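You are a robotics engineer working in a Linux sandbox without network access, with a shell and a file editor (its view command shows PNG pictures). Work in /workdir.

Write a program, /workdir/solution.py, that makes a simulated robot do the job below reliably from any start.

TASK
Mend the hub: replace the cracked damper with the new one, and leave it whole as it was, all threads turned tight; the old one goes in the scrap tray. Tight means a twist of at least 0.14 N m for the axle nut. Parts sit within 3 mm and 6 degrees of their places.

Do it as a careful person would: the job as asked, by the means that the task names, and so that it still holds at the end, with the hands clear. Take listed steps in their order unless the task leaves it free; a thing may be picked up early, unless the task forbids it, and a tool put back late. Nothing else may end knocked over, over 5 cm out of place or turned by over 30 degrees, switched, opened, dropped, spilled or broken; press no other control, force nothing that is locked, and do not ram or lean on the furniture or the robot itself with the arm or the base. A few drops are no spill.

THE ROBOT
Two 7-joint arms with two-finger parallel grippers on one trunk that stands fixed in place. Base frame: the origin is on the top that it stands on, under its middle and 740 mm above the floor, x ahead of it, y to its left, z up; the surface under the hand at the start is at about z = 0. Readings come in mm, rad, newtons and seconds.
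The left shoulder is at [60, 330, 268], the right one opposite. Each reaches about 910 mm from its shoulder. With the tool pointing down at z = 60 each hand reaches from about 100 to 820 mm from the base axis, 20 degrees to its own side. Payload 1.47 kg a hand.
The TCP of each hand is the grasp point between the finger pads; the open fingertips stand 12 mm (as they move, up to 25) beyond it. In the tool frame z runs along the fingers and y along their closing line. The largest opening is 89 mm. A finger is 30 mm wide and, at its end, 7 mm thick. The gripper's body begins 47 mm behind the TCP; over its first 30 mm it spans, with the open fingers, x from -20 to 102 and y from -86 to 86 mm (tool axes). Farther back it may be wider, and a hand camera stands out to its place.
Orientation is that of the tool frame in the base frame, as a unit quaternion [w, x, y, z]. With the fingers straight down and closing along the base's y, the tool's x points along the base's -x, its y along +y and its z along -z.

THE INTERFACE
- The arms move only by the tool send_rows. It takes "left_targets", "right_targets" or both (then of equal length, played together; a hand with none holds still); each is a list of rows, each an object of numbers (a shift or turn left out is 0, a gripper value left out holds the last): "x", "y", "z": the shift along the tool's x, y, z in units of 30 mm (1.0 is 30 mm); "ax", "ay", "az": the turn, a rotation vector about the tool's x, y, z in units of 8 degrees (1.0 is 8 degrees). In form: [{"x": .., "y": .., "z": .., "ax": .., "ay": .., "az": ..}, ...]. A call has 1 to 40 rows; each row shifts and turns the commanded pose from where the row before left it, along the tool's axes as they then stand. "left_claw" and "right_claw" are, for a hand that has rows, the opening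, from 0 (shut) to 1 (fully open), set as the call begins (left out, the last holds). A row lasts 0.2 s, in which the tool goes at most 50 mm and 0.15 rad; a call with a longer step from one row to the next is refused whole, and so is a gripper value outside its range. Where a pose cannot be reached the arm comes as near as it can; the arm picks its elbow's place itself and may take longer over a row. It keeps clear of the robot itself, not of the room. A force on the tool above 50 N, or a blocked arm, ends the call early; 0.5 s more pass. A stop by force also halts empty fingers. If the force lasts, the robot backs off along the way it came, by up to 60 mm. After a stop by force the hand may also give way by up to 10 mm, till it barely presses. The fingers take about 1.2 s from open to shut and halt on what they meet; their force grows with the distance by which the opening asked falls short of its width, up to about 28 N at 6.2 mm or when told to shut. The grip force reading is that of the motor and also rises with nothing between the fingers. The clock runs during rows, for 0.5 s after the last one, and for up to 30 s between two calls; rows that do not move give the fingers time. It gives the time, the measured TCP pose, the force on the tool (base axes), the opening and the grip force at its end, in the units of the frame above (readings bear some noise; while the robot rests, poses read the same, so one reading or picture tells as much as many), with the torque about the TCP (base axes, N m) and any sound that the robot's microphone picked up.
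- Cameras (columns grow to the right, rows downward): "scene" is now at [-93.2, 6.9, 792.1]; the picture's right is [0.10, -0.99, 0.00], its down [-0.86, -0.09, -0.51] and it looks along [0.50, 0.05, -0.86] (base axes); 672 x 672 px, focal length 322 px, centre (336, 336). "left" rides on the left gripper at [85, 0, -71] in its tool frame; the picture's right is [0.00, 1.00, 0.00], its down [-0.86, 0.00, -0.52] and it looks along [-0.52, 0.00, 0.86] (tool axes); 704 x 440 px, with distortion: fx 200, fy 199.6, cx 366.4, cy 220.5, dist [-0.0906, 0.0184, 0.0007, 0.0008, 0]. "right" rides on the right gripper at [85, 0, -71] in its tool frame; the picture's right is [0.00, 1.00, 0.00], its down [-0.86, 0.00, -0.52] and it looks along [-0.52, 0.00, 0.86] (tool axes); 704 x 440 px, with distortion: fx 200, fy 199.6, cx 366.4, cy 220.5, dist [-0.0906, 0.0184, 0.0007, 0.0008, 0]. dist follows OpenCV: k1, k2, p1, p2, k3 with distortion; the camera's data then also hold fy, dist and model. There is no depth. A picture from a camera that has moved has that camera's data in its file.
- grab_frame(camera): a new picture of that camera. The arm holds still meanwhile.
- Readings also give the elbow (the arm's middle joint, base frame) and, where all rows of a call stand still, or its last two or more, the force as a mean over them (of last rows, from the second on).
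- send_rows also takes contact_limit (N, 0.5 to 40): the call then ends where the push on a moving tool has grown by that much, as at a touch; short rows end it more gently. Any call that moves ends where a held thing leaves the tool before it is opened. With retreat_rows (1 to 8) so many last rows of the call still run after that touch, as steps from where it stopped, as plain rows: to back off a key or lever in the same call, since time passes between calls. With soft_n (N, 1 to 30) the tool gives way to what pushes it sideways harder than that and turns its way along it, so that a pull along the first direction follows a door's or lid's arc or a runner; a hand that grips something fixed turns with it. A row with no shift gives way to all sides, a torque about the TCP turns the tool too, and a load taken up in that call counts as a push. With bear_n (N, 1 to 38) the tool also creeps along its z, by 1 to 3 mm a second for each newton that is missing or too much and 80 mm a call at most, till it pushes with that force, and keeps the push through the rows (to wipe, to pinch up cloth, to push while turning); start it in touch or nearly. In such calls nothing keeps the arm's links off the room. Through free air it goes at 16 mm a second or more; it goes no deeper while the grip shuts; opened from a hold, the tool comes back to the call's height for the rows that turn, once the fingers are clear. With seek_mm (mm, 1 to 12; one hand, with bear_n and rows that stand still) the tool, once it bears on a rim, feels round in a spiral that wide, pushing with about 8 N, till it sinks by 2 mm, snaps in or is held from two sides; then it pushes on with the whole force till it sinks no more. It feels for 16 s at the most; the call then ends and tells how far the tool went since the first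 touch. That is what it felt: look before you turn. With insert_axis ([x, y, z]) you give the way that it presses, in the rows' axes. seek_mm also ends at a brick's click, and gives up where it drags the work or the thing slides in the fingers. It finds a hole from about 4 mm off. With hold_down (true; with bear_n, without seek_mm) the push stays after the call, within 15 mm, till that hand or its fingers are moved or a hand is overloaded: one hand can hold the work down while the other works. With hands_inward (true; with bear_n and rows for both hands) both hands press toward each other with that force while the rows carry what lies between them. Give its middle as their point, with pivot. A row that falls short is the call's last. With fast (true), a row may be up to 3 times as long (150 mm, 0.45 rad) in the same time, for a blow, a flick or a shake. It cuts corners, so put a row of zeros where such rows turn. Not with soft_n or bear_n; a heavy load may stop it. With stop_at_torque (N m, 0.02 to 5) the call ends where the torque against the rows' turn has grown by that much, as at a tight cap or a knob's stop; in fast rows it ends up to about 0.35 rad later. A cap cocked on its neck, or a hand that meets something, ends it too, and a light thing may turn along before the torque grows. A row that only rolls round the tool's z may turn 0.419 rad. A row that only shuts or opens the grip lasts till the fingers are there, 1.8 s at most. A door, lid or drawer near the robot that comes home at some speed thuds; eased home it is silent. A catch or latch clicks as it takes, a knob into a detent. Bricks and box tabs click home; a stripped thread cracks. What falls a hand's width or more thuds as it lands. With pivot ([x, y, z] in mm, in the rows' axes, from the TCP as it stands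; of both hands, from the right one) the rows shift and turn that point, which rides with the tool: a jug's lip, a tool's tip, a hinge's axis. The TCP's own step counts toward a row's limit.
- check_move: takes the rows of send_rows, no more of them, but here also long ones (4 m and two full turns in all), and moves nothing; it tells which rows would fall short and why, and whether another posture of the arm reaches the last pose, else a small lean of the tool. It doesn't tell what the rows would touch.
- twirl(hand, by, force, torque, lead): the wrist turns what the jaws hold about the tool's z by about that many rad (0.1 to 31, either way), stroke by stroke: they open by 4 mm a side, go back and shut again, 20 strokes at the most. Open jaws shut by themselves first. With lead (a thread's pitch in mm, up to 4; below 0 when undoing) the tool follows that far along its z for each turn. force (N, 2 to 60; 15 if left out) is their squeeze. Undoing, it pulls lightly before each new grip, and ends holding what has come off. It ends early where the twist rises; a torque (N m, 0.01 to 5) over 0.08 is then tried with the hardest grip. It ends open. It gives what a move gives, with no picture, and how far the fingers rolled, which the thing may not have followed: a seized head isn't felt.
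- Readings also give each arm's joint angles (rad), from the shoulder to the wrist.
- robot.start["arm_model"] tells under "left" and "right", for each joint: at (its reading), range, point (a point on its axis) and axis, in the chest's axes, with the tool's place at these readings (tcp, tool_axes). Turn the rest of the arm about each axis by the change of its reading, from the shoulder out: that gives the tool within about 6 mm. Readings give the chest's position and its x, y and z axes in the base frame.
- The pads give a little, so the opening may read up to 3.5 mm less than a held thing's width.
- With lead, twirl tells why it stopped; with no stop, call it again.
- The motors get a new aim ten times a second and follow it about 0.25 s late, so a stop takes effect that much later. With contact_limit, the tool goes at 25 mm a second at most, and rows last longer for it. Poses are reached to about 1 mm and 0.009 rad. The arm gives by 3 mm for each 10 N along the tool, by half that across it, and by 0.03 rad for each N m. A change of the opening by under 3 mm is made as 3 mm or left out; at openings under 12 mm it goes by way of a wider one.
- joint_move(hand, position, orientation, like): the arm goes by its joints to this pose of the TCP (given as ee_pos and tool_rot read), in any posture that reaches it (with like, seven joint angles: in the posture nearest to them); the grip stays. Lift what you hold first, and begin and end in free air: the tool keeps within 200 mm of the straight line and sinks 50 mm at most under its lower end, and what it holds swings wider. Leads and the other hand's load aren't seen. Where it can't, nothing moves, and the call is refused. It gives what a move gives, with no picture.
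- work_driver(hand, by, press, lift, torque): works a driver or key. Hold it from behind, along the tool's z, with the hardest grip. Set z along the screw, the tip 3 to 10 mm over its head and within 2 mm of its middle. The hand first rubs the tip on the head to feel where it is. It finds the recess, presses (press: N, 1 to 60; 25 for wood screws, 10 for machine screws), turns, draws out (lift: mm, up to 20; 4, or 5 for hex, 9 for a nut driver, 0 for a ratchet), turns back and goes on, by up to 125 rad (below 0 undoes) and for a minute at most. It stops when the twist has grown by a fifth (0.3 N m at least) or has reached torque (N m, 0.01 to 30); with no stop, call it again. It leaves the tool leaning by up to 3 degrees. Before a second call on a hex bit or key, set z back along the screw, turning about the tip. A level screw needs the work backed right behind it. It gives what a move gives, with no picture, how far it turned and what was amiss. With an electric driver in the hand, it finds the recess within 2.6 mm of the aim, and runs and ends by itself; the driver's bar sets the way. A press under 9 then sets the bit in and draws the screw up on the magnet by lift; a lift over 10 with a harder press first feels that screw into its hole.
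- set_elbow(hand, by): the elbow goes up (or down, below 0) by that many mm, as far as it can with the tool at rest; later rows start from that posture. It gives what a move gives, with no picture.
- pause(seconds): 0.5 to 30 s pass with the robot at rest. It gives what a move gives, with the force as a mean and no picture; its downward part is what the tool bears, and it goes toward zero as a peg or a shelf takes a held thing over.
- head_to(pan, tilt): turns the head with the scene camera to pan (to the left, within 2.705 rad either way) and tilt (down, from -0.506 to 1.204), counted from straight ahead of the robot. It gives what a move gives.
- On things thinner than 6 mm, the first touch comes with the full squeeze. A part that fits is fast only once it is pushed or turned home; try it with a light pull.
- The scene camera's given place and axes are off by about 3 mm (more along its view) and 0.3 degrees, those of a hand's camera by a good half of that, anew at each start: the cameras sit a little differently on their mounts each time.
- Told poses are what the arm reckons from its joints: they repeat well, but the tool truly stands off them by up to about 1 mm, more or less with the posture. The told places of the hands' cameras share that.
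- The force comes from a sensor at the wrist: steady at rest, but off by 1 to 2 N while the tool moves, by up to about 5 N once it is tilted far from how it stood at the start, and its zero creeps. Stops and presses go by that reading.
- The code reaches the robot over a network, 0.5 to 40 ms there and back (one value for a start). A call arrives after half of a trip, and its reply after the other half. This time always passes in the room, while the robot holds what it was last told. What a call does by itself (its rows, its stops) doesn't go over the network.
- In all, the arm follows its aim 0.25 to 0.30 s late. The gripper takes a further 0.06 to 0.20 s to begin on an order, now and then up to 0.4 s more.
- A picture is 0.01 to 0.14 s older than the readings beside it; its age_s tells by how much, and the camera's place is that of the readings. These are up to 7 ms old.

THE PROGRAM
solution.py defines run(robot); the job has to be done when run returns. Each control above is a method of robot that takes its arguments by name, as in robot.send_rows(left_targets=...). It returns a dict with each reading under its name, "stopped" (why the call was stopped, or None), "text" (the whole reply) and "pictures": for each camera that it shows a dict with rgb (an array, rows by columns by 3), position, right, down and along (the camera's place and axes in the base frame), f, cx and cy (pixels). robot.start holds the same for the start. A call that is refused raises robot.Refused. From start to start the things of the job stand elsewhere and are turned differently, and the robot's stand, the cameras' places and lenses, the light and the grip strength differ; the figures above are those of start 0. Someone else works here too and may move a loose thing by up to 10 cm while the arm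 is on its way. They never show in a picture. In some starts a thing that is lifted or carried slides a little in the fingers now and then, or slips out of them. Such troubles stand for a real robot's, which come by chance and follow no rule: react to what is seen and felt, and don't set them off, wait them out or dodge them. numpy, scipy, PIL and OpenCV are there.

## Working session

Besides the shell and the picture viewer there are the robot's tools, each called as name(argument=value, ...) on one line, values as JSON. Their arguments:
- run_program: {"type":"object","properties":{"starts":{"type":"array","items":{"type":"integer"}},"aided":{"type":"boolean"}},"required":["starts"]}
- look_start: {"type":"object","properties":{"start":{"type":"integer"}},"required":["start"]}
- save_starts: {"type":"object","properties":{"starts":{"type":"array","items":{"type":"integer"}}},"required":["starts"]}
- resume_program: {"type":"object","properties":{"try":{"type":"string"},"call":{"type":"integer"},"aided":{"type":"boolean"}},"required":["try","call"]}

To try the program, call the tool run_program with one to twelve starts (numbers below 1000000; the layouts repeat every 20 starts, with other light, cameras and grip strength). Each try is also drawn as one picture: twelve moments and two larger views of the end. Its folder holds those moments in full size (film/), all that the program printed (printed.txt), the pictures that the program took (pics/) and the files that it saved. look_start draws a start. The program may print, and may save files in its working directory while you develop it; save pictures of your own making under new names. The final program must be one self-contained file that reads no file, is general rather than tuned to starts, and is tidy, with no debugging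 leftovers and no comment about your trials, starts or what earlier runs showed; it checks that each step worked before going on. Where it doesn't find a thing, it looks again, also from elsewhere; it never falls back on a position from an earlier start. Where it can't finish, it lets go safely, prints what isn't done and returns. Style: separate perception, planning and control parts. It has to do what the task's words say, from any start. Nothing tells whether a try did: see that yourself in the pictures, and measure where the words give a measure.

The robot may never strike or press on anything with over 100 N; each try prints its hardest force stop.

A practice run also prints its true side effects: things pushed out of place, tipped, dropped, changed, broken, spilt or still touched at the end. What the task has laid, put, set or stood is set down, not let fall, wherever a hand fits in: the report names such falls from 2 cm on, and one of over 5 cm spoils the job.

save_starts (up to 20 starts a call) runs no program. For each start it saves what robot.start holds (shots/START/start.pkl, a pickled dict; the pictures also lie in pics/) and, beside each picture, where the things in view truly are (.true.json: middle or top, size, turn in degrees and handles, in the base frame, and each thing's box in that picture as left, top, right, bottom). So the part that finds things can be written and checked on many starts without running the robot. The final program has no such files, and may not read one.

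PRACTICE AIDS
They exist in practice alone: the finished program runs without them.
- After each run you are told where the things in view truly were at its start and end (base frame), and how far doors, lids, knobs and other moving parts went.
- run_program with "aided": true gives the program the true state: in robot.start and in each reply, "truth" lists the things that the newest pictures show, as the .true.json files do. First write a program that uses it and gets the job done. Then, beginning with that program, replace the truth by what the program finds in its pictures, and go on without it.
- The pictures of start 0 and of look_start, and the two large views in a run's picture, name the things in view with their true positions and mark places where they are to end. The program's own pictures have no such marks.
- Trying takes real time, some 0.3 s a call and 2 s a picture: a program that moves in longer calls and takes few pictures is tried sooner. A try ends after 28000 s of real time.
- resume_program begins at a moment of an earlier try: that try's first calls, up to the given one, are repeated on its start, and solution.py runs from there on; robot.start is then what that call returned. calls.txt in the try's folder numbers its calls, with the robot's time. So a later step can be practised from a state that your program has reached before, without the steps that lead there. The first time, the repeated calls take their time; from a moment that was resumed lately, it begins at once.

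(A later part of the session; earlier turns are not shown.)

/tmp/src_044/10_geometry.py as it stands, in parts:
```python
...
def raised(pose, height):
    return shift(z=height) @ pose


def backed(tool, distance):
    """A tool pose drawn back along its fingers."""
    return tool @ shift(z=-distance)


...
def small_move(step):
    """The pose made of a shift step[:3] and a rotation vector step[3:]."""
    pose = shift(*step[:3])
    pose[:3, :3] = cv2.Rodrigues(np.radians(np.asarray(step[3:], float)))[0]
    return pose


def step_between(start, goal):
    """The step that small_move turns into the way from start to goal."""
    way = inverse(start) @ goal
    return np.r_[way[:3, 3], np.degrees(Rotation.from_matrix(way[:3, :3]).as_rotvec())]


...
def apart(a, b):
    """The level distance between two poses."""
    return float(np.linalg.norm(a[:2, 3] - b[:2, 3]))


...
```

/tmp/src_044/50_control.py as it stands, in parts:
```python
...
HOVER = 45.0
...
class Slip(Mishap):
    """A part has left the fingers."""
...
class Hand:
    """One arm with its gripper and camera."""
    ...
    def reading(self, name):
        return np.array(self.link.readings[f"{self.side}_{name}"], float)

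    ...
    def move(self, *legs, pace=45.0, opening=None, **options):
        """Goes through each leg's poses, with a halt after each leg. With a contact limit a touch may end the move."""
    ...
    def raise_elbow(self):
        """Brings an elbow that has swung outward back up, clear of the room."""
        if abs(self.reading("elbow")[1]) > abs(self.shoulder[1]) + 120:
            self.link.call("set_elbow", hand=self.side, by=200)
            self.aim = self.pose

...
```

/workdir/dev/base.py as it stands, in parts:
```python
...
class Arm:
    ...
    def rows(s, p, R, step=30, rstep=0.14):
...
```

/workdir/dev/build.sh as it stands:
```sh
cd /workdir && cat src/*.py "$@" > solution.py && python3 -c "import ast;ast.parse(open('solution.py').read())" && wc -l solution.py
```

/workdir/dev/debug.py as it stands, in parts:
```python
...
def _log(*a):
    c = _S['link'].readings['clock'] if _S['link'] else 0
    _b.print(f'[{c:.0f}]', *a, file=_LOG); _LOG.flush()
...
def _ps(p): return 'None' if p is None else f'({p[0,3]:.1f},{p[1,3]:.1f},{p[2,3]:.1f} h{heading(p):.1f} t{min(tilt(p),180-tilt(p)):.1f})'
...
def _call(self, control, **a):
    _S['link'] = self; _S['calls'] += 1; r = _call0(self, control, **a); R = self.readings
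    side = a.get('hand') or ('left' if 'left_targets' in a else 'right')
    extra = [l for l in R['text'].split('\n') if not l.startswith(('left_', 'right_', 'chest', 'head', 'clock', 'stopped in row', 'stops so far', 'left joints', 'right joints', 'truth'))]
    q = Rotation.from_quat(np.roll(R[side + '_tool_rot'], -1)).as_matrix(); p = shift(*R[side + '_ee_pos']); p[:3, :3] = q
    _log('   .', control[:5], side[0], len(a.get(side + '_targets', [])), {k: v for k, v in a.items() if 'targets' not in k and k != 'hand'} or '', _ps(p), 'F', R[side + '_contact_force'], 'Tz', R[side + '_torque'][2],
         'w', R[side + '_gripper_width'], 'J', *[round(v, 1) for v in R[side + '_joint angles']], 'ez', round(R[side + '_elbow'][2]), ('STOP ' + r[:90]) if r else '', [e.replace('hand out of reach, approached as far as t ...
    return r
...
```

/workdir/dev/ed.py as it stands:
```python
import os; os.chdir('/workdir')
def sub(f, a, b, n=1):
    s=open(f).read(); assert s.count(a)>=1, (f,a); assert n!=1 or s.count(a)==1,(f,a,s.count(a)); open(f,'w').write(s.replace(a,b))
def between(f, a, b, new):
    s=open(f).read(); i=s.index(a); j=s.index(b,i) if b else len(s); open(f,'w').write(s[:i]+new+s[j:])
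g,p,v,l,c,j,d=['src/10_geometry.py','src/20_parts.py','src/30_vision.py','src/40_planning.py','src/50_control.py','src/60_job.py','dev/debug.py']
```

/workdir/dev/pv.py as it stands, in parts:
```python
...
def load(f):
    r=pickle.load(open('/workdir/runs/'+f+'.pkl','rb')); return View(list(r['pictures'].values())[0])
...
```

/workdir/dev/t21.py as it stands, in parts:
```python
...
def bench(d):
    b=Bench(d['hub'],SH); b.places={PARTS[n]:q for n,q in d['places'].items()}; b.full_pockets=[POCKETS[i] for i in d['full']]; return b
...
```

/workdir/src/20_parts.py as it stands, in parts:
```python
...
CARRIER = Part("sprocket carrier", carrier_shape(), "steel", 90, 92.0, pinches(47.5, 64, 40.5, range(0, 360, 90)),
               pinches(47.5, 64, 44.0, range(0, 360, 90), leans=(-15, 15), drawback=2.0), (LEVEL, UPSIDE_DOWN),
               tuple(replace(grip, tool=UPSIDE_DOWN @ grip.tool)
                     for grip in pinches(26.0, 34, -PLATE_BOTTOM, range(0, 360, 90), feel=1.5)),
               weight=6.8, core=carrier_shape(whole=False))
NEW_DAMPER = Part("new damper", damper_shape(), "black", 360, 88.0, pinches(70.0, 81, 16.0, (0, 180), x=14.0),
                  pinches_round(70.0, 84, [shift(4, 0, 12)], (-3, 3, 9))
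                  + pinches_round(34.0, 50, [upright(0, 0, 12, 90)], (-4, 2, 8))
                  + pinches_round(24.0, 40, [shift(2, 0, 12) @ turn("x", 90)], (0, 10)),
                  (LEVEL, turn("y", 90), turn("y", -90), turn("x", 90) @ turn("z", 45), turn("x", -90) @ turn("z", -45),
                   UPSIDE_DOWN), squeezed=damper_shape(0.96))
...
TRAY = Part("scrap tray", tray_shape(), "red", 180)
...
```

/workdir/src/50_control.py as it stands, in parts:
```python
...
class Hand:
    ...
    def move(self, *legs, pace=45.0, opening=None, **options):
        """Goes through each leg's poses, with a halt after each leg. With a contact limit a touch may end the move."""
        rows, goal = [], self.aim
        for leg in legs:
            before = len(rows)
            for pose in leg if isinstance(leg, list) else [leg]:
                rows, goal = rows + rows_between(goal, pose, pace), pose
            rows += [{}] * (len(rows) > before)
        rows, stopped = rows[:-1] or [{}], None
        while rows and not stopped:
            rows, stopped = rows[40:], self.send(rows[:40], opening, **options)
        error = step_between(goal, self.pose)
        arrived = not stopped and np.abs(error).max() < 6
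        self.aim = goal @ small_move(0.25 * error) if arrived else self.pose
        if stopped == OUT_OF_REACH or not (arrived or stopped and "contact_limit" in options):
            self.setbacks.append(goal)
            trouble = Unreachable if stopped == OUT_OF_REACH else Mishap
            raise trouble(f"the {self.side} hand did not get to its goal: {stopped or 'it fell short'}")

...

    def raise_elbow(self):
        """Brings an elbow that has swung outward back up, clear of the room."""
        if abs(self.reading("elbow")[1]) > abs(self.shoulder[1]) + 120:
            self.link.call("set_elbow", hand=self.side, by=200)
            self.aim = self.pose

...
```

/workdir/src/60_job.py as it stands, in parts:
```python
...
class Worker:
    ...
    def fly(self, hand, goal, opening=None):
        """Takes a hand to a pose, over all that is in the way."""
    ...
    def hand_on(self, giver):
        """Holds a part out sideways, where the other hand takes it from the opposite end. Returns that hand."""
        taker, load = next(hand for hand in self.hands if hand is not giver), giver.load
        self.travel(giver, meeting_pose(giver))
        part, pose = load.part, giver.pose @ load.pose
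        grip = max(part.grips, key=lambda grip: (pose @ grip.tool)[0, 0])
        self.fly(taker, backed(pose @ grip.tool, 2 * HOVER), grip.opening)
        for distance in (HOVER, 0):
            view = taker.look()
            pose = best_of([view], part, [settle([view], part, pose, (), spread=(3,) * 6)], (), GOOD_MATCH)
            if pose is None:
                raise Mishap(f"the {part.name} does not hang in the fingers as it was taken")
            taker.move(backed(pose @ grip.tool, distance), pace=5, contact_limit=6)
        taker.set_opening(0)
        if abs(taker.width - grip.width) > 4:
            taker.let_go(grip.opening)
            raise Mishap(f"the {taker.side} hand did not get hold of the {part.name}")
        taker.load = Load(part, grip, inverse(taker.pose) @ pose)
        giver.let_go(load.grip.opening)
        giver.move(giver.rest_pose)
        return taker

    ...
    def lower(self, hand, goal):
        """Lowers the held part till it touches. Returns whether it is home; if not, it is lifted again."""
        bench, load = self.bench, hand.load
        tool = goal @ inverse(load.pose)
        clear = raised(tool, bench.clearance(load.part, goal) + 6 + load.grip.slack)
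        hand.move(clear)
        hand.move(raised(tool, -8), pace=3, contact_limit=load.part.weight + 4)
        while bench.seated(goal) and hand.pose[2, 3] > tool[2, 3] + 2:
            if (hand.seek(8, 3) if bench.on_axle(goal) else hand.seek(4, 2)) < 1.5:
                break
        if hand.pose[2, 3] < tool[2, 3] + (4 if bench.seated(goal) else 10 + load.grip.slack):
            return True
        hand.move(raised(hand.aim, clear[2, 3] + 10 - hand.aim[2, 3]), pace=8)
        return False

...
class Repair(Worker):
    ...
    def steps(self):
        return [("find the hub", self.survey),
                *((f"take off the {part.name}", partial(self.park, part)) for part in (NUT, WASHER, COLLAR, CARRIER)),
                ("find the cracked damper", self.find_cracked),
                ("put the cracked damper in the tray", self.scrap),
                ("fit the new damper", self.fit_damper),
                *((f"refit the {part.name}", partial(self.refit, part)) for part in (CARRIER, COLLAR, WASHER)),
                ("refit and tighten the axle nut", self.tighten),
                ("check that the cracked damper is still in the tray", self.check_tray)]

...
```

resume_program(try="040_start61", call=112, aided=true)

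```text
start 61: the program ran to its end; ended at 521 s after 64 calls; force stops 0; side effects: none; picture: runs/045_start61/film.png
truly, at the start (base frame, mm): damper middle [152.0, -55.0, 24.0], turned -8.0 degrees; sprocket carrier middle [234.0, -205.0, 119.0], turned -90.0 degrees; axle collar middle [234.0, -205.0, 156.0], turned -90.0 degrees; axle washer middle [234.0, -205.0, 166.0], turned -90.0 degrees; axle nut middle [234.0, -205.0, 174.0], turned -90.0 degrees; scrap tray top [322.0, 125.0, 16.0], turned -90.0 degrees; hub leaflet middle [585.0, -516.0, 133.0], turned -89.0 degrees; wheel hub middle [234.0, -205.0, 98.0], turned -90.0 degrees; scrap tray middle [322.0, 125.0, 26.0], turned -90.0 degrees; hub board middle [302.0, -205.0, 10.0], turned -90.0 degrees
truly, at the end (base frame, mm): damper middle [152.0, -55.0, 24.0], turned -8.0 degrees; damper middle [262.0, -233.0, 100.0], turned -45.0 degrees; damper middle [262.0, -177.0, 100.0], turned 45.0 degrees; damper middle [206.0, -177.0, 100.0], turned 135.0 degrees; sprocket carrier middle [287.0, -394.0, 40.0], turned 180.0 degrees; axle collar middle [393.0, -189.0, 21.0], turned -78.0 degrees; axle washer middle [285.0, -531.0, 26.0], turned 180.0 degrees; axle nut middle [396.0, -249.0, 19.0], turned 64.0 degrees; cracked damper middle [206.0, -233.0, 100.0], turned -135.0 degrees; scrap tray top [322.0, 125.0, 16.0], turned -90.0 degrees; blue work t-shirt middle [268.0, 343.0, 43.0], its own corners (two of the hem, then the upper outer ends) [[385.0, 309.0, 2.0], [314.0, 451.0, 2.0], [264.0, 421.0, 9.0], [293.0, 301.0, 1.0]], the middle of its top edge [201.0, 447.0, 5.0], 12% lying open; hub leaflet middle [585.0, -516.0, 133.0], turned -89.0 degrees; wheel hub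 middle [234.0, -205.0, 98.0], turned -90.0 degrees; red bullet plug middle [102.0, 566.0, 6.0], turned -180.0 degrees; hub board middle [302.0, -205.0, 10.0], turned -90.0 degrees
Mishap: the left hand did not get to its goal: it fell short.
Mishap: the left hand did not get to its goal: it fell short.
```

```bash
cd /workdir; cut -c1-230 runs/045_start61/log.txt
```

```text
[0] ===== take off the sprocket carrier
[0] saved state at call 112 step 4
[0] saved state at call 112 step 4
[371]    . send_ l 14  (310.9,462.0,331.2 h-0.1 t0.2) F [0.0, 0.1, 0.1] Tz 0.03 w 88.9 J 0.4 -0.9 -0.6 2.3 -0.4 1.6 0.0 ez 492  
[372]    . send_ r 4 {'right_claw': 1.0} (304.2,-346.4,224.1 h-0.1 t0.2) F [-0.1, -0.6, 0.1] Tz 0.0 w 88.9 J -0.2 -0.8 0.1 2.7 0.1 1.3 -0.2 ez 502  
[372] look 1 right (303.6,-347.7,224.1 h-0.1 t0.2)
[372] suspects sprocket carrier 1 ['(271.8,-451.4,66.0 h8.8 t0.4)'] TRUE 273,-450,12/40 h99 t180 8s
[382]    . send_ r 4 {'right_claw': 1.0} (272.6,-450.1,144.4 h-29.8 t0.4) F [0.0, -0.5, 0.0] Tz 0.01 w 88.9 J -0.5 -0.7 0.0 2.9 0.0 1.0 -0.0 ez 520  
[382] look 2 right (272.0,-451.4,144.4 h-29.8 t0.4)
[386]    . send_ r 16 {'right_claw': 1.0} (273.0,-450.1,144.0 h90.1 t0.2) F [-0.1, -0.9, -0.4] Tz 0.01 w 88.9 J -0.1 -0.8 -0.4 2.9 -0.4 1.0 -1.8 ez 507  
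[386] look 3 right (272.4,-451.4,144.0 h90.1 t0.2)
[392]    . send_ r 30 {'right_claw': 1.0} (273.2,-449.9,144.0 h-150.0 t0.2) F [-0.1, -0.6, 0.1] Tz 0.0 w 88.9 J -1.0 -0.8 0.5 2.9 0.4 1.0 1.8 ez 503  
[392] look 4 right (272.6,-451.2,144.0 h-150.0 t0.2)
[392] locate sprocket carrier lead [ 272. -451.   38.] (272.5,-450.5,66.5 h8.9 t0.0) mid [ 272.5 -450.5   39. ] up [-0. -0. -1.] tilt 180 m 0.65 TRUE 273,-450,12/40 h99 t180 6s
[392] plan (272.5,-450.5,66.5 h8.9 t0.0) None
[392] plan (272.5,-450.5,66.5 h8.9 t0.0) ('right', '(272.5,-450.5,70.9 h8.9 t0.0)', 26.0, 0.34)
[403]    . send_ r 21 {'right_claw': 0.38202247191011235} (273.0,-449.3,116.9 h8.8 t0.3) F [-0.3, -0.8, 0.2] Tz 0.0 w 34.1 J -0.4 -0.7 -0.1 3.0 -0.1 0.9 -0.6 ez 530  
[403] look 5 right (272.4,-450.6,116.9 h8.8 t0.3)
[403] find sprocket carrier near (272.5,-450.5,66.5 h8.9 t0.0) 30 -> (271.9,-450.5,65.8 h8.6 t0.0) m 0.65 tint [-0.01  0.03] TRUE 273,-450,12/40 h99 t180
[404]    . send_ r 1  (272.3,-449.9,108.4 h8.6 t0.3) F [0.0, -0.7, 0.7] Tz 0.01 w 34.1 J -0.4 -0.6 -0.1 3.0 -0.1 0.8 -0.6 ez 533  
[404] look 6 right (271.7,-451.2,108.4 h8.6 t0.3)
[404] find sprocket carrier near (271.9,-450.5,65.8 h8.6 t0.0) 30 -> (271.8,-450.5,65.8 h8.5 t0.0) m 0.65 tint [-0.01  0.02] TRUE 273,-450,12/40 h99 t180
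[407]    . send_ r 8 {'contact_limit': 6} (272.9,-450.1,71.0 h8.7 t0.1) F [-0.4, -1.0, 0.8] Tz 0.02 w 33.7 J -0.4 -0.5 -0.1 3.0 -0.1 0.6 -0.6 ez 550 STOP stopped in row 8 (right hand): the force on the tool changed by as much as w
[408]    . send_ r 1 {'right_claw': 0.0} (273.1,-450.1,71.5 h8.7 t0.1) F [0.0, 0.1, 0.9] Tz 0.11 w 26.0 J -0.4 -0.5 -0.1 3.0 -0.1 0.6 -0.6 ez 550  
[410]    . send_ r 3  (272.3,-449.1,88.0 h8.7 t0.1) F [-0.4, -0.4, -7.1] Tz 0.0 w 26.0 J -0.4 -0.6 -0.1 3.0 -0.1 0.7 -0.6 ez 542  
[416]    . send_ r 25  (370.1,-18.9,330.4 h-0.3 t89.4) F [-0.5, -0.3, -7.4] Tz -0.09 w 26.0 J 0.2 -0.3 0.0 2.6 1.7 1.4 -0.8 ez 563  
[420]    . send_ l 12 {'left_claw': 0.7191011235955056} (369.6,138.6,327.4 h-0.8 t89.7) F [-0.4, -0.3, -0.8] Tz 0.07 w 64.0 J 1.2 -1.1 -1.2 2.7 0.8 0.8 -0.4 ez 423  
[420] look 7 left (369.6,138.6,327.4 h-0.8 t89.7)
[423]    . send_ l 10 {'contact_limit': 6} (369.1,91.5,329.6 h0.3 t90.0) F [-0.3, -0.1, -0.8] Tz 0.05 w 64.0 J 1.4 -1.1 -1.2 2.7 1.0 0.7 -0.5 ez 425  
[423] look 8 left (369.1,91.5,329.6 h0.3 t90.0)
[425]    . send_ l 9 {'contact_limit': 6} (369.2,47.0,329.9 h0.3 t89.9) F [-0.4, 0.0, -1.2] Tz 0.06 w 64.0 J 1.6 -1.1 -1.2 2.7 1.1 0.5 -0.6 ez 421  
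[427]    . send_ l 1 {'left_claw': 0.0} (369.7,47.5,330.6 h0.2 t89.9) F [-0.5, 0.4, -0.9] Tz 0.04 w 47.3 J 1.6 -1.1 -1.1 2.7 1.1 0.5 -0.6 ez 422  
[429]    . send_ r 1 {'right_claw': 0.38202247191011235} (369.9,-19.0,330.2 h0.0 t89.8) F [-0.4, 0.2, -2.6] Tz -0.04 w 33.2 J 0.2 -0.3 0.0 2.6 1.7 1.4 -0.8 ez 563  
[431]    . send_ r 3  (369.1,-63.7,330.1 h0.0 t89.9) F [0.1, 0.2, -0.1] Tz -0.01 w 33.7 J 0.2 -0.3 -0.1 2.7 1.6 1.5 -0.8 ez 562  
[434]    . send_ r 12  (309.9,-458.5,328.8 h-0.5 t0.4) F [0.0, -0.6, -0.2] Tz 0.0 w 33.7 J -0.4 -0.7 -0.1 2.3 -0.1 1.5 -0.4 ez 528  
[435]    . set_e l 0 {'by': 200} (369.4,47.1,328.9 h0.2 t89.7) F [-0.1, -0.5, -1.8] Tz 0.01 w 47.3 J 0.7 -0.4 -0.5 2.7 1.6 1.3 -0.8 ez 557 STOP out of reach ['left : row 1']
[440]    . send_ l 18  (364.0,-0.1,97.6 h-29.5 t0.2) F [-0.4, 0.0, -1.6] Tz 0.0 w 47.3 J 0.7 0.1 0.1 2.3 -0.0 0.7 0.3 ez 552  
[440] look 9 left (364.0,-0.1,97.6 h-29.5 t0.2)
[440] held sprocket carrier exp (364.5,-1.3,34.4 h-29.8 t0.4) -> (364.1,-0.9,34.8 h-29.9 t0.3) m 0.78 TRUE 365,0,35/63 h-120 t0
[441]    . send_ l 1  (364.3,-0.4,87.0 h-29.5 t0.2) F [-0.5, -0.1, -1.6] Tz 0.01 w 47.3 J 0.7 0.1 0.1 2.3 -0.0 0.7 0.3 ez 550  
[443]    . send_ l 7 {'contact_limit': 10.8} (363.5,-0.4,73.9 h-29.5 t0.3) F [-5.0, 4.9, 6.4] Tz 0.02 w 47.3 J 0.7 0.2 0.1 2.3 -0.0 0.6 0.3 ez 547  
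[443] PRINT Mishap: the left hand did not get to its goal: it fell short.
[445]    . send_ l 6  (363.2,0.5,101.1 h-60.0 t0.1) F [-0.5, 0.0, -1.8] Tz 0.0 w 47.3 J 0.6 0.1 0.2 2.3 -0.0 0.7 -0.2 ez 553  
[445] PRINT Mishap: the left hand did not get to its goal: it fell short.
[447]    . send_ l 4  (363.1,0.6,107.5 h-90.2 t0.2) F [-0.7, 0.1, -1.8] Tz 0.0 w 47.3 J 0.6 0.1 0.2 2.3 -0.0 0.7 -0.7 ez 554  
[447]    . send_ l 1  (363.6,0.1,98.1 h-90.0 t0.2) F [-0.6, -0.1, -1.8] Tz 0.0 w 47.3 J 0.6 0.1 0.2 2.3 -0.0 0.7 -0.7 ez 552  
[450]    . send_ l 11 {'contact_limit': 10.8} (363.7,0.2,73.8 h-90.0 t0.2) F [-1.8, 1.1, -0.7] Tz 0.09 w 47.3 J 0.6 0.2 0.2 2.3 -0.1 0.7 -0.7 ez 547 STOP stopped in row 11 (left hand): the force on the tool changed by as much as w
[452]    . send_ l 1 {'left_claw': 0.7191011235955056} (363.6,0.3,71.4 h-89.8 t0.3) F [-0.3, -0.2, -0.8] Tz 0.01 w 64.0 J 0.6 0.2 0.2 2.3 -0.1 0.6 -0.7 ez 546  
[454]    . send_ l 3  (363.7,0.0,117.5 h-90.0 t0.2) F [-0.4, -0.3, -0.6] Tz 0.0 w 64.0 J 0.6 0.1 0.2 2.3 -0.0 0.8 -0.7 ez 555  
[456]    . send_ l 8 {'left_claw': 1.0} (233.1,-120.5,222.8 h-90.0 t0.2) F [0.2, -0.3, -1.2] Tz 0.01 w 88.9 J 0.8 0.1 0.4 2.0 -0.0 1.1 -0.3 ez 558  
[456] look 10 left (233.1,-120.5,222.8 h-90.0 t0.2)
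[456] hub False (233.6,-206.2,0.0 h-0.0 t0.0) m 0.74 [([234.0, -205.0], -90.0)]
[456] ===== take off the sprocket carrier
[456] saved state at call 151 step 4
[456] saved state at call 151 step 4
[459]    . send_ l 14  (309.9,461.6,328.1 h0.1 t0.3) F [-0.5, -0.3, -0.7] Tz 0.0 w 88.9 J 0.1 -0.7 -0.4 2.3 -0.2 1.5 -0.2 ez 517  
[462]    . send_ r 12 {'right_claw': 1.0} (379.4,28.4,223.8 h59.7 t0.3) F [-0.2, -0.4, 0.2] Tz -0.01 w 88.9 J 0.1 0.1 0.7 2.0 -0.0 1.1 -0.2 ez 559  
[462] look 11 right (378.8,27.1,223.8 h59.7 t0.3)
[462] suspects sprocket carrier 2 ['(363.5,-0.4,13.8 h-0.2 t0.5)'] TRUE 364,0,12/40 h180 t0 10s
[474]    . send_ r 2 {'right_claw': 1.0} (364.6,-0.1,146.1 h59.7 t0.2) F [-0.2, -1.0, -0.4] Tz 0.01 w 88.9 J 0.1 0.0 0.7 2.2 -0.0 0.9 -0.2 ez 559  
[474] look 12 right (364.0,-1.4,146.1 h59.7 t0.2)
[478]    . send_ r 16 {'right_claw': 1.0} (365.5,-0.1,145.6 h-60.0 t0.1) F [-0.2, -0.5, 0.3] Tz -0.01 w 88.9 J 0.2 0.1 0.6 2.2 -0.0 0.9 1.9 ez 558  
[478] look 13 right (364.9,-1.4,145.6 h-60.0 t0.1)
[484]    . send_ r 30 {'right_claw': 1.0} (365.2,0.3,145.7 h180.0 t0.2) F [-0.2, -0.2, 0.2] Tz 0.0 w 88.9 J 0.1 0.1 0.7 2.2 -0.0 0.9 -2.3 ez 558  
[484] look 14 right (364.6,-1.0,145.7 h180.0 t0.2)
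[484] locate sprocket carrier lead [363.  -1.  41.] (363.3,-1.0,12.8 h-0.2 t0.0) mid [363.3  -1.   40.3] up [-0.  0.  1.] tilt 0 m 0.77 TRUE 364,0,12/40 h180 t0 9s
[484] plan (363.3,-1.0,12.8 h-0.2 t0.0) ('right', '(363.3,-1.0,76.1 h-0.2 t0.0)', 47.5, 0.29)
[498]    . send_ r 24 {'right_claw': 0.7191011235955056} (365.5,0.6,119.4 h-0.3 t0.3) F [0.0, -0.4, 0.2] Tz 0.0 w 64.0 J 0.3 0.1 0.5 2.3 -0.1 0.8 0.9 ez 555  
[498] look 15 right (364.9,-0.7,119.4 h-0.3 t0.3)
[498] find sprocket carrier near (363.3,-1.0,12.8 h-0.2 t0.0) 30 -> (363.5,-0.8,12.6 h-0.2 t0.0) m 0.78 tint [-0.  0.] TRUE 364,0,12/40 h180 t0
[500]    . send_ r 1  (365.1,0.2,111.6 h-0.2 t0.3) F [0.0, -0.3, 0.3] Tz 0.0 w 64.0 J 0.3 0.1 0.5 2.3 -0.1 0.8 0.9 ez 554  
[500] look 16 right (364.5,-1.1,111.6 h-0.2 t0.3)
[500] find sprocket carrier near (363.5,-0.8,12.6 h-0.2 t0.0) 30 -> (363.7,-0.7,12.6 h-0.3 t0.0) m 0.78 tint [0.   0.01] TRUE 364,0,12/40 h180 t0
[503]    . send_ r 8 {'contact_limit': 6} (364.9,0.7,74.9 h-0.2 t0.3) F [-0.1, -0.2, 0.4] Tz -0.01 w 64.0 J 0.3 0.2 0.6 2.3 -0.2 0.7 1.0 ez 545  
[505]    . send_ r 1 {'right_claw': 0.0} (365.1,-0.4,74.7 h-0.2 t0.4) F [-1.7, -2.5, 1.4] Tz -0.06 w 47.3 J 0.3 0.2 0.6 2.3 -0.2 0.7 1.0 ez 545  
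[506]    . send_ r 3  (365.1,0.5,91.9 h-0.2 t0.4) F [-0.4, -0.7, -6.5] Tz -0.01 w 47.3 J 0.3 0.2 0.6 2.3 -0.2 0.7 0.9 ez 549  
[512]    . send_ r 26  (288.0,-393.7,95.3 h-0.3 t0.4) F [-0.4, -0.6, -6.8] Tz 0.0 w 47.3 J -0.1 -0.7 -0.2 3.0 -0.2 0.8 -0.1 ez 531  
[512] look 17 right (287.4,-395.0,95.3 h-0.3 t0.4)
[512] held sprocket carrier exp (286.7,-395.4,33.2 h-0.4 t0.1) -> (286.6,-394.0,33.2 h-0.4 t0.1) m 0.79 TRUE 287,-393,33/60 h180 t0
[513]    . send_ r 1  (287.0,-393.8,85.3 h-0.2 t0.4) F [-0.1, -0.4, -6.5] Tz -0.01 w 47.3 J -0.1 -0.6 -0.2 3.0 -0.2 0.7 -0.1 ez 536  
[515]    . send_ r 7 {'contact_limit': 10.8} (287.9,-393.7,74.6 h-0.2 t0.4) F [0.0, -0.7, -5.9] Tz -0.02 w 47.3 J -0.1 -0.6 -0.2 3.0 -0.2 0.7 -0.1 ez 542 STOP stopped in row 7 (right hand): the force on the tool changed by as much
[516]    . send_ r 1 {'right_claw': 0.7191011235955056} (288.7,-394.5,74.5 h-0.2 t0.4) F [0.2, -0.3, 0.4] Tz -0.01 w 64.0 J -0.1 -0.6 -0.2 3.0 -0.2 0.7 -0.1 ez 543  
[517]    . send_ r 3  (288.1,-393.5,120.2 h-0.2 t0.4) F [-0.1, -0.5, 0.0] Tz -0.01 w 64.0 J -0.1 -0.7 -0.2 3.0 -0.2 0.9 -0.1 ez 519  
[517] look 18 right (287.5,-394.8,120.2 h-0.2 t0.4)
[517] find sprocket carrier near (287.2,-394.6,12.0 h-0.1 t0.0) 30 -> (286.4,-394.4,12.5 h-0.3 t0.0) m 0.76 tint [0.02 0.04] TRUE 287,-394,12/40 h180 t0
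[520]    . send_ r 6  (312.1,-458.3,330.1 h0.0 t0.1) F [0.3, -0.2, 0.2] Tz 0.0 w 64.0 J -0.1 -0.7 -0.2 2.3 -0.2 1.5 -0.3 ez 525  
[521]    . send_ l 2  (310.3,460.8,328.0 h0.1 t0.1) F [-0.4, -0.4, -1.2] Tz 0.0 w 88.9 J 0.1 -0.7 -0.4 2.3 -0.2 1.5 -0.2 ez 517  
[521] real seconds 160
```

View /workdir/runs/045_start61/film.png

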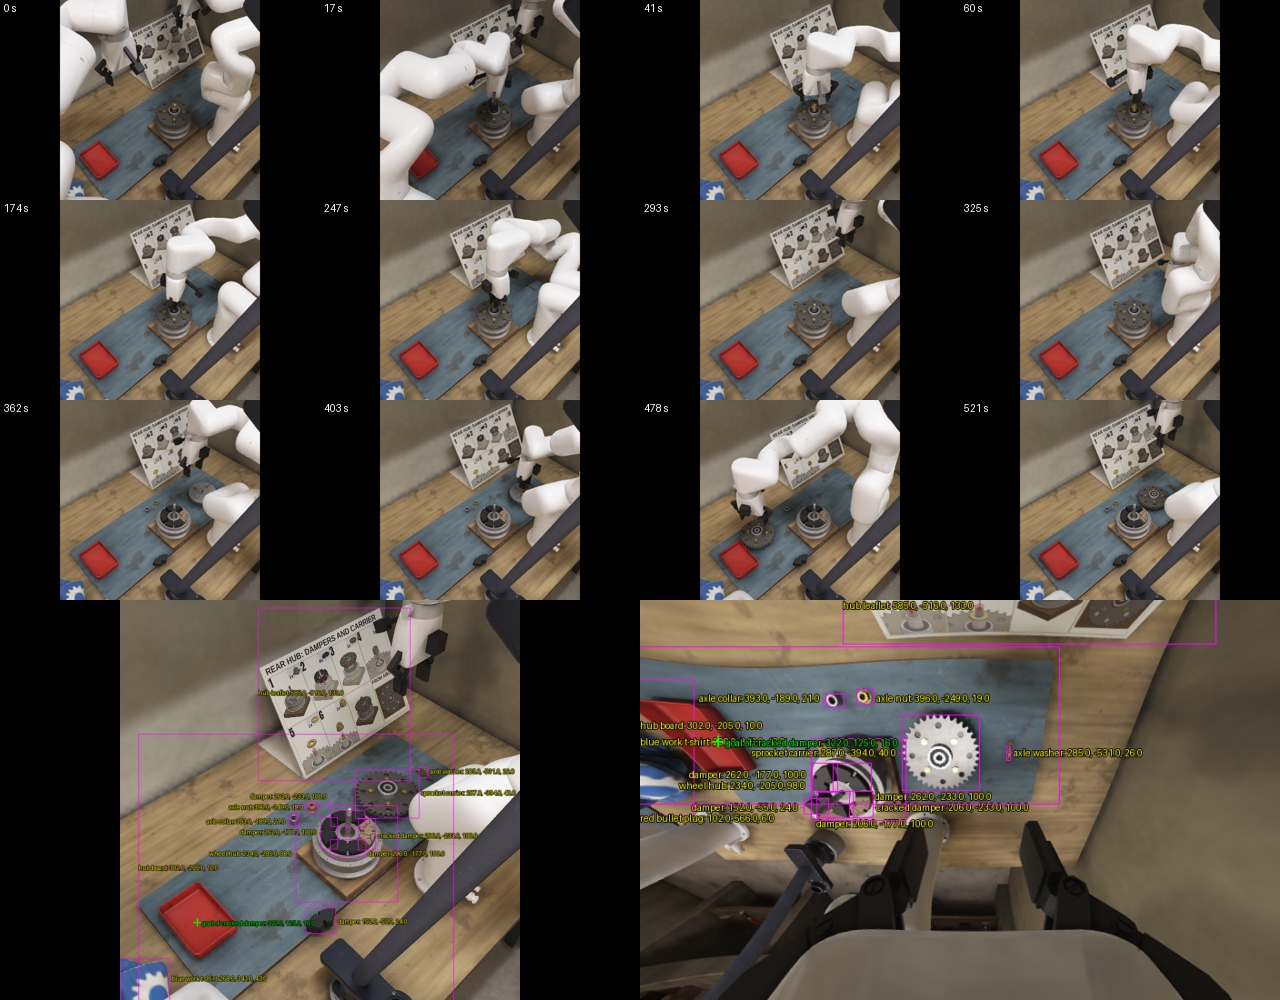

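```bash
cd /workdir; cat > /tmp/e4.py <<'E'
exec(open('/workdir/dev/ed.py').read())
sub(c,'''        error = step_between(goal, self.pose)
        arrived = not stopped and np.abs(error).max() < 6
''','''        error, feeling = step_between(goal, self.pose), "contact_limit" in options
        arrived = not stopped and (feeling or np.abs(error).max() < 6)
''')
sub(c,'''not (arrived or stopped and "contact_limit" in options):''','''not (arrived or feeling):''')
sub(c,'''    def raise_elbow(self):
        """Brings an elbow that has swung outward back up, clear of the room."""
        if abs(self.reading("elbow")[1]) > abs(self.shoulder[1]) + 120:
''','''    def raise_elbow(self, beyond=120):
        """Brings an elbow that has swung so far outward back up, clear of the room."""
        if abs(self.reading("elbow")[1]) > abs(self.shoulder[1]) + beyond:
''')
sub(j,'''        self.fly(taker, backed(pose @ grip.tool, 2 * HOVER), grip.opening)
''','''        taker.raise_elbow(beyond=0)
        self.fly(taker, backed(pose @ grip.tool, 2 * HOVER), grip.opening)
''')
sub(j,"hand.move(raised(tool, -8), pace=3,","hand.move(raised(tool, -11), pace=3,")
sub(j,'''        return [("find the hub", self.survey),
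''','''        return [("find the hub", self.survey),
                ("find the new damper and the tray", partial(self.find_missing, NEW_DAMPER, TRAY)),
''')
sub(d,"'ez', round(R[side + '_elbow'][2])","'e', *np.round(R[side + '_elbow']).astype(int)")
E
python3 /tmp/e4.py; cat > dev/flip.py <<'E'


# ---------------- practice only: let the carrier fall over the hub's edge
import random as _random
_send0 = Hand.send
_FLIP = {'done': False}
def _send(self, rows, opening=None, **options):
    if self.load and self.load.part is CARRIER and not _FLIP['done'] and not options:
        if 'rng' not in _FLIP:
            _FLIP['rng'] = rng = _random.Random(repr(self.mount)); _FLIP['step'] = rng.choice([5, 5, 5, 9]); _FLIP['at'] = rng.uniform(*FLIP_AT)
        hub, p = _S['job'].bench.hub, self.aim
        for k, r in enumerate(rows if _S['step'] == _FLIP['step'] else []):
            q = p @ small_move([30 * r.get(n, 0) for n in 'xyz'] + [8 * r.get('a' + n, 0) for n in 'xyz'])
            if (apart(p, hub) - _FLIP['at']) * (apart(q, hub) - _FLIP['at']) < 0:
                _FLIP['done'] = True
                _send0(self, rows[:k + 1])
                load, self.load = self.load, None
                _log('FORCED DROP', load.part.name, _ps(self.pose @ load.pose), round(apart(self.pose, hub)))
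                _send0(self, rows[k + 1:k + 3] or [{}], load.grip.opening); self.aim = self.pose
                raise Slip(load.part, self.pose @ load.pose)
            p = q
    return _send0(self, rows, opening, **options)
Hand.send = _send
FLIP_AT = (30, 100)
E
sh dev/build.sh dev/debug.py dev/flip.py
```

```text
1922 solution.py
```

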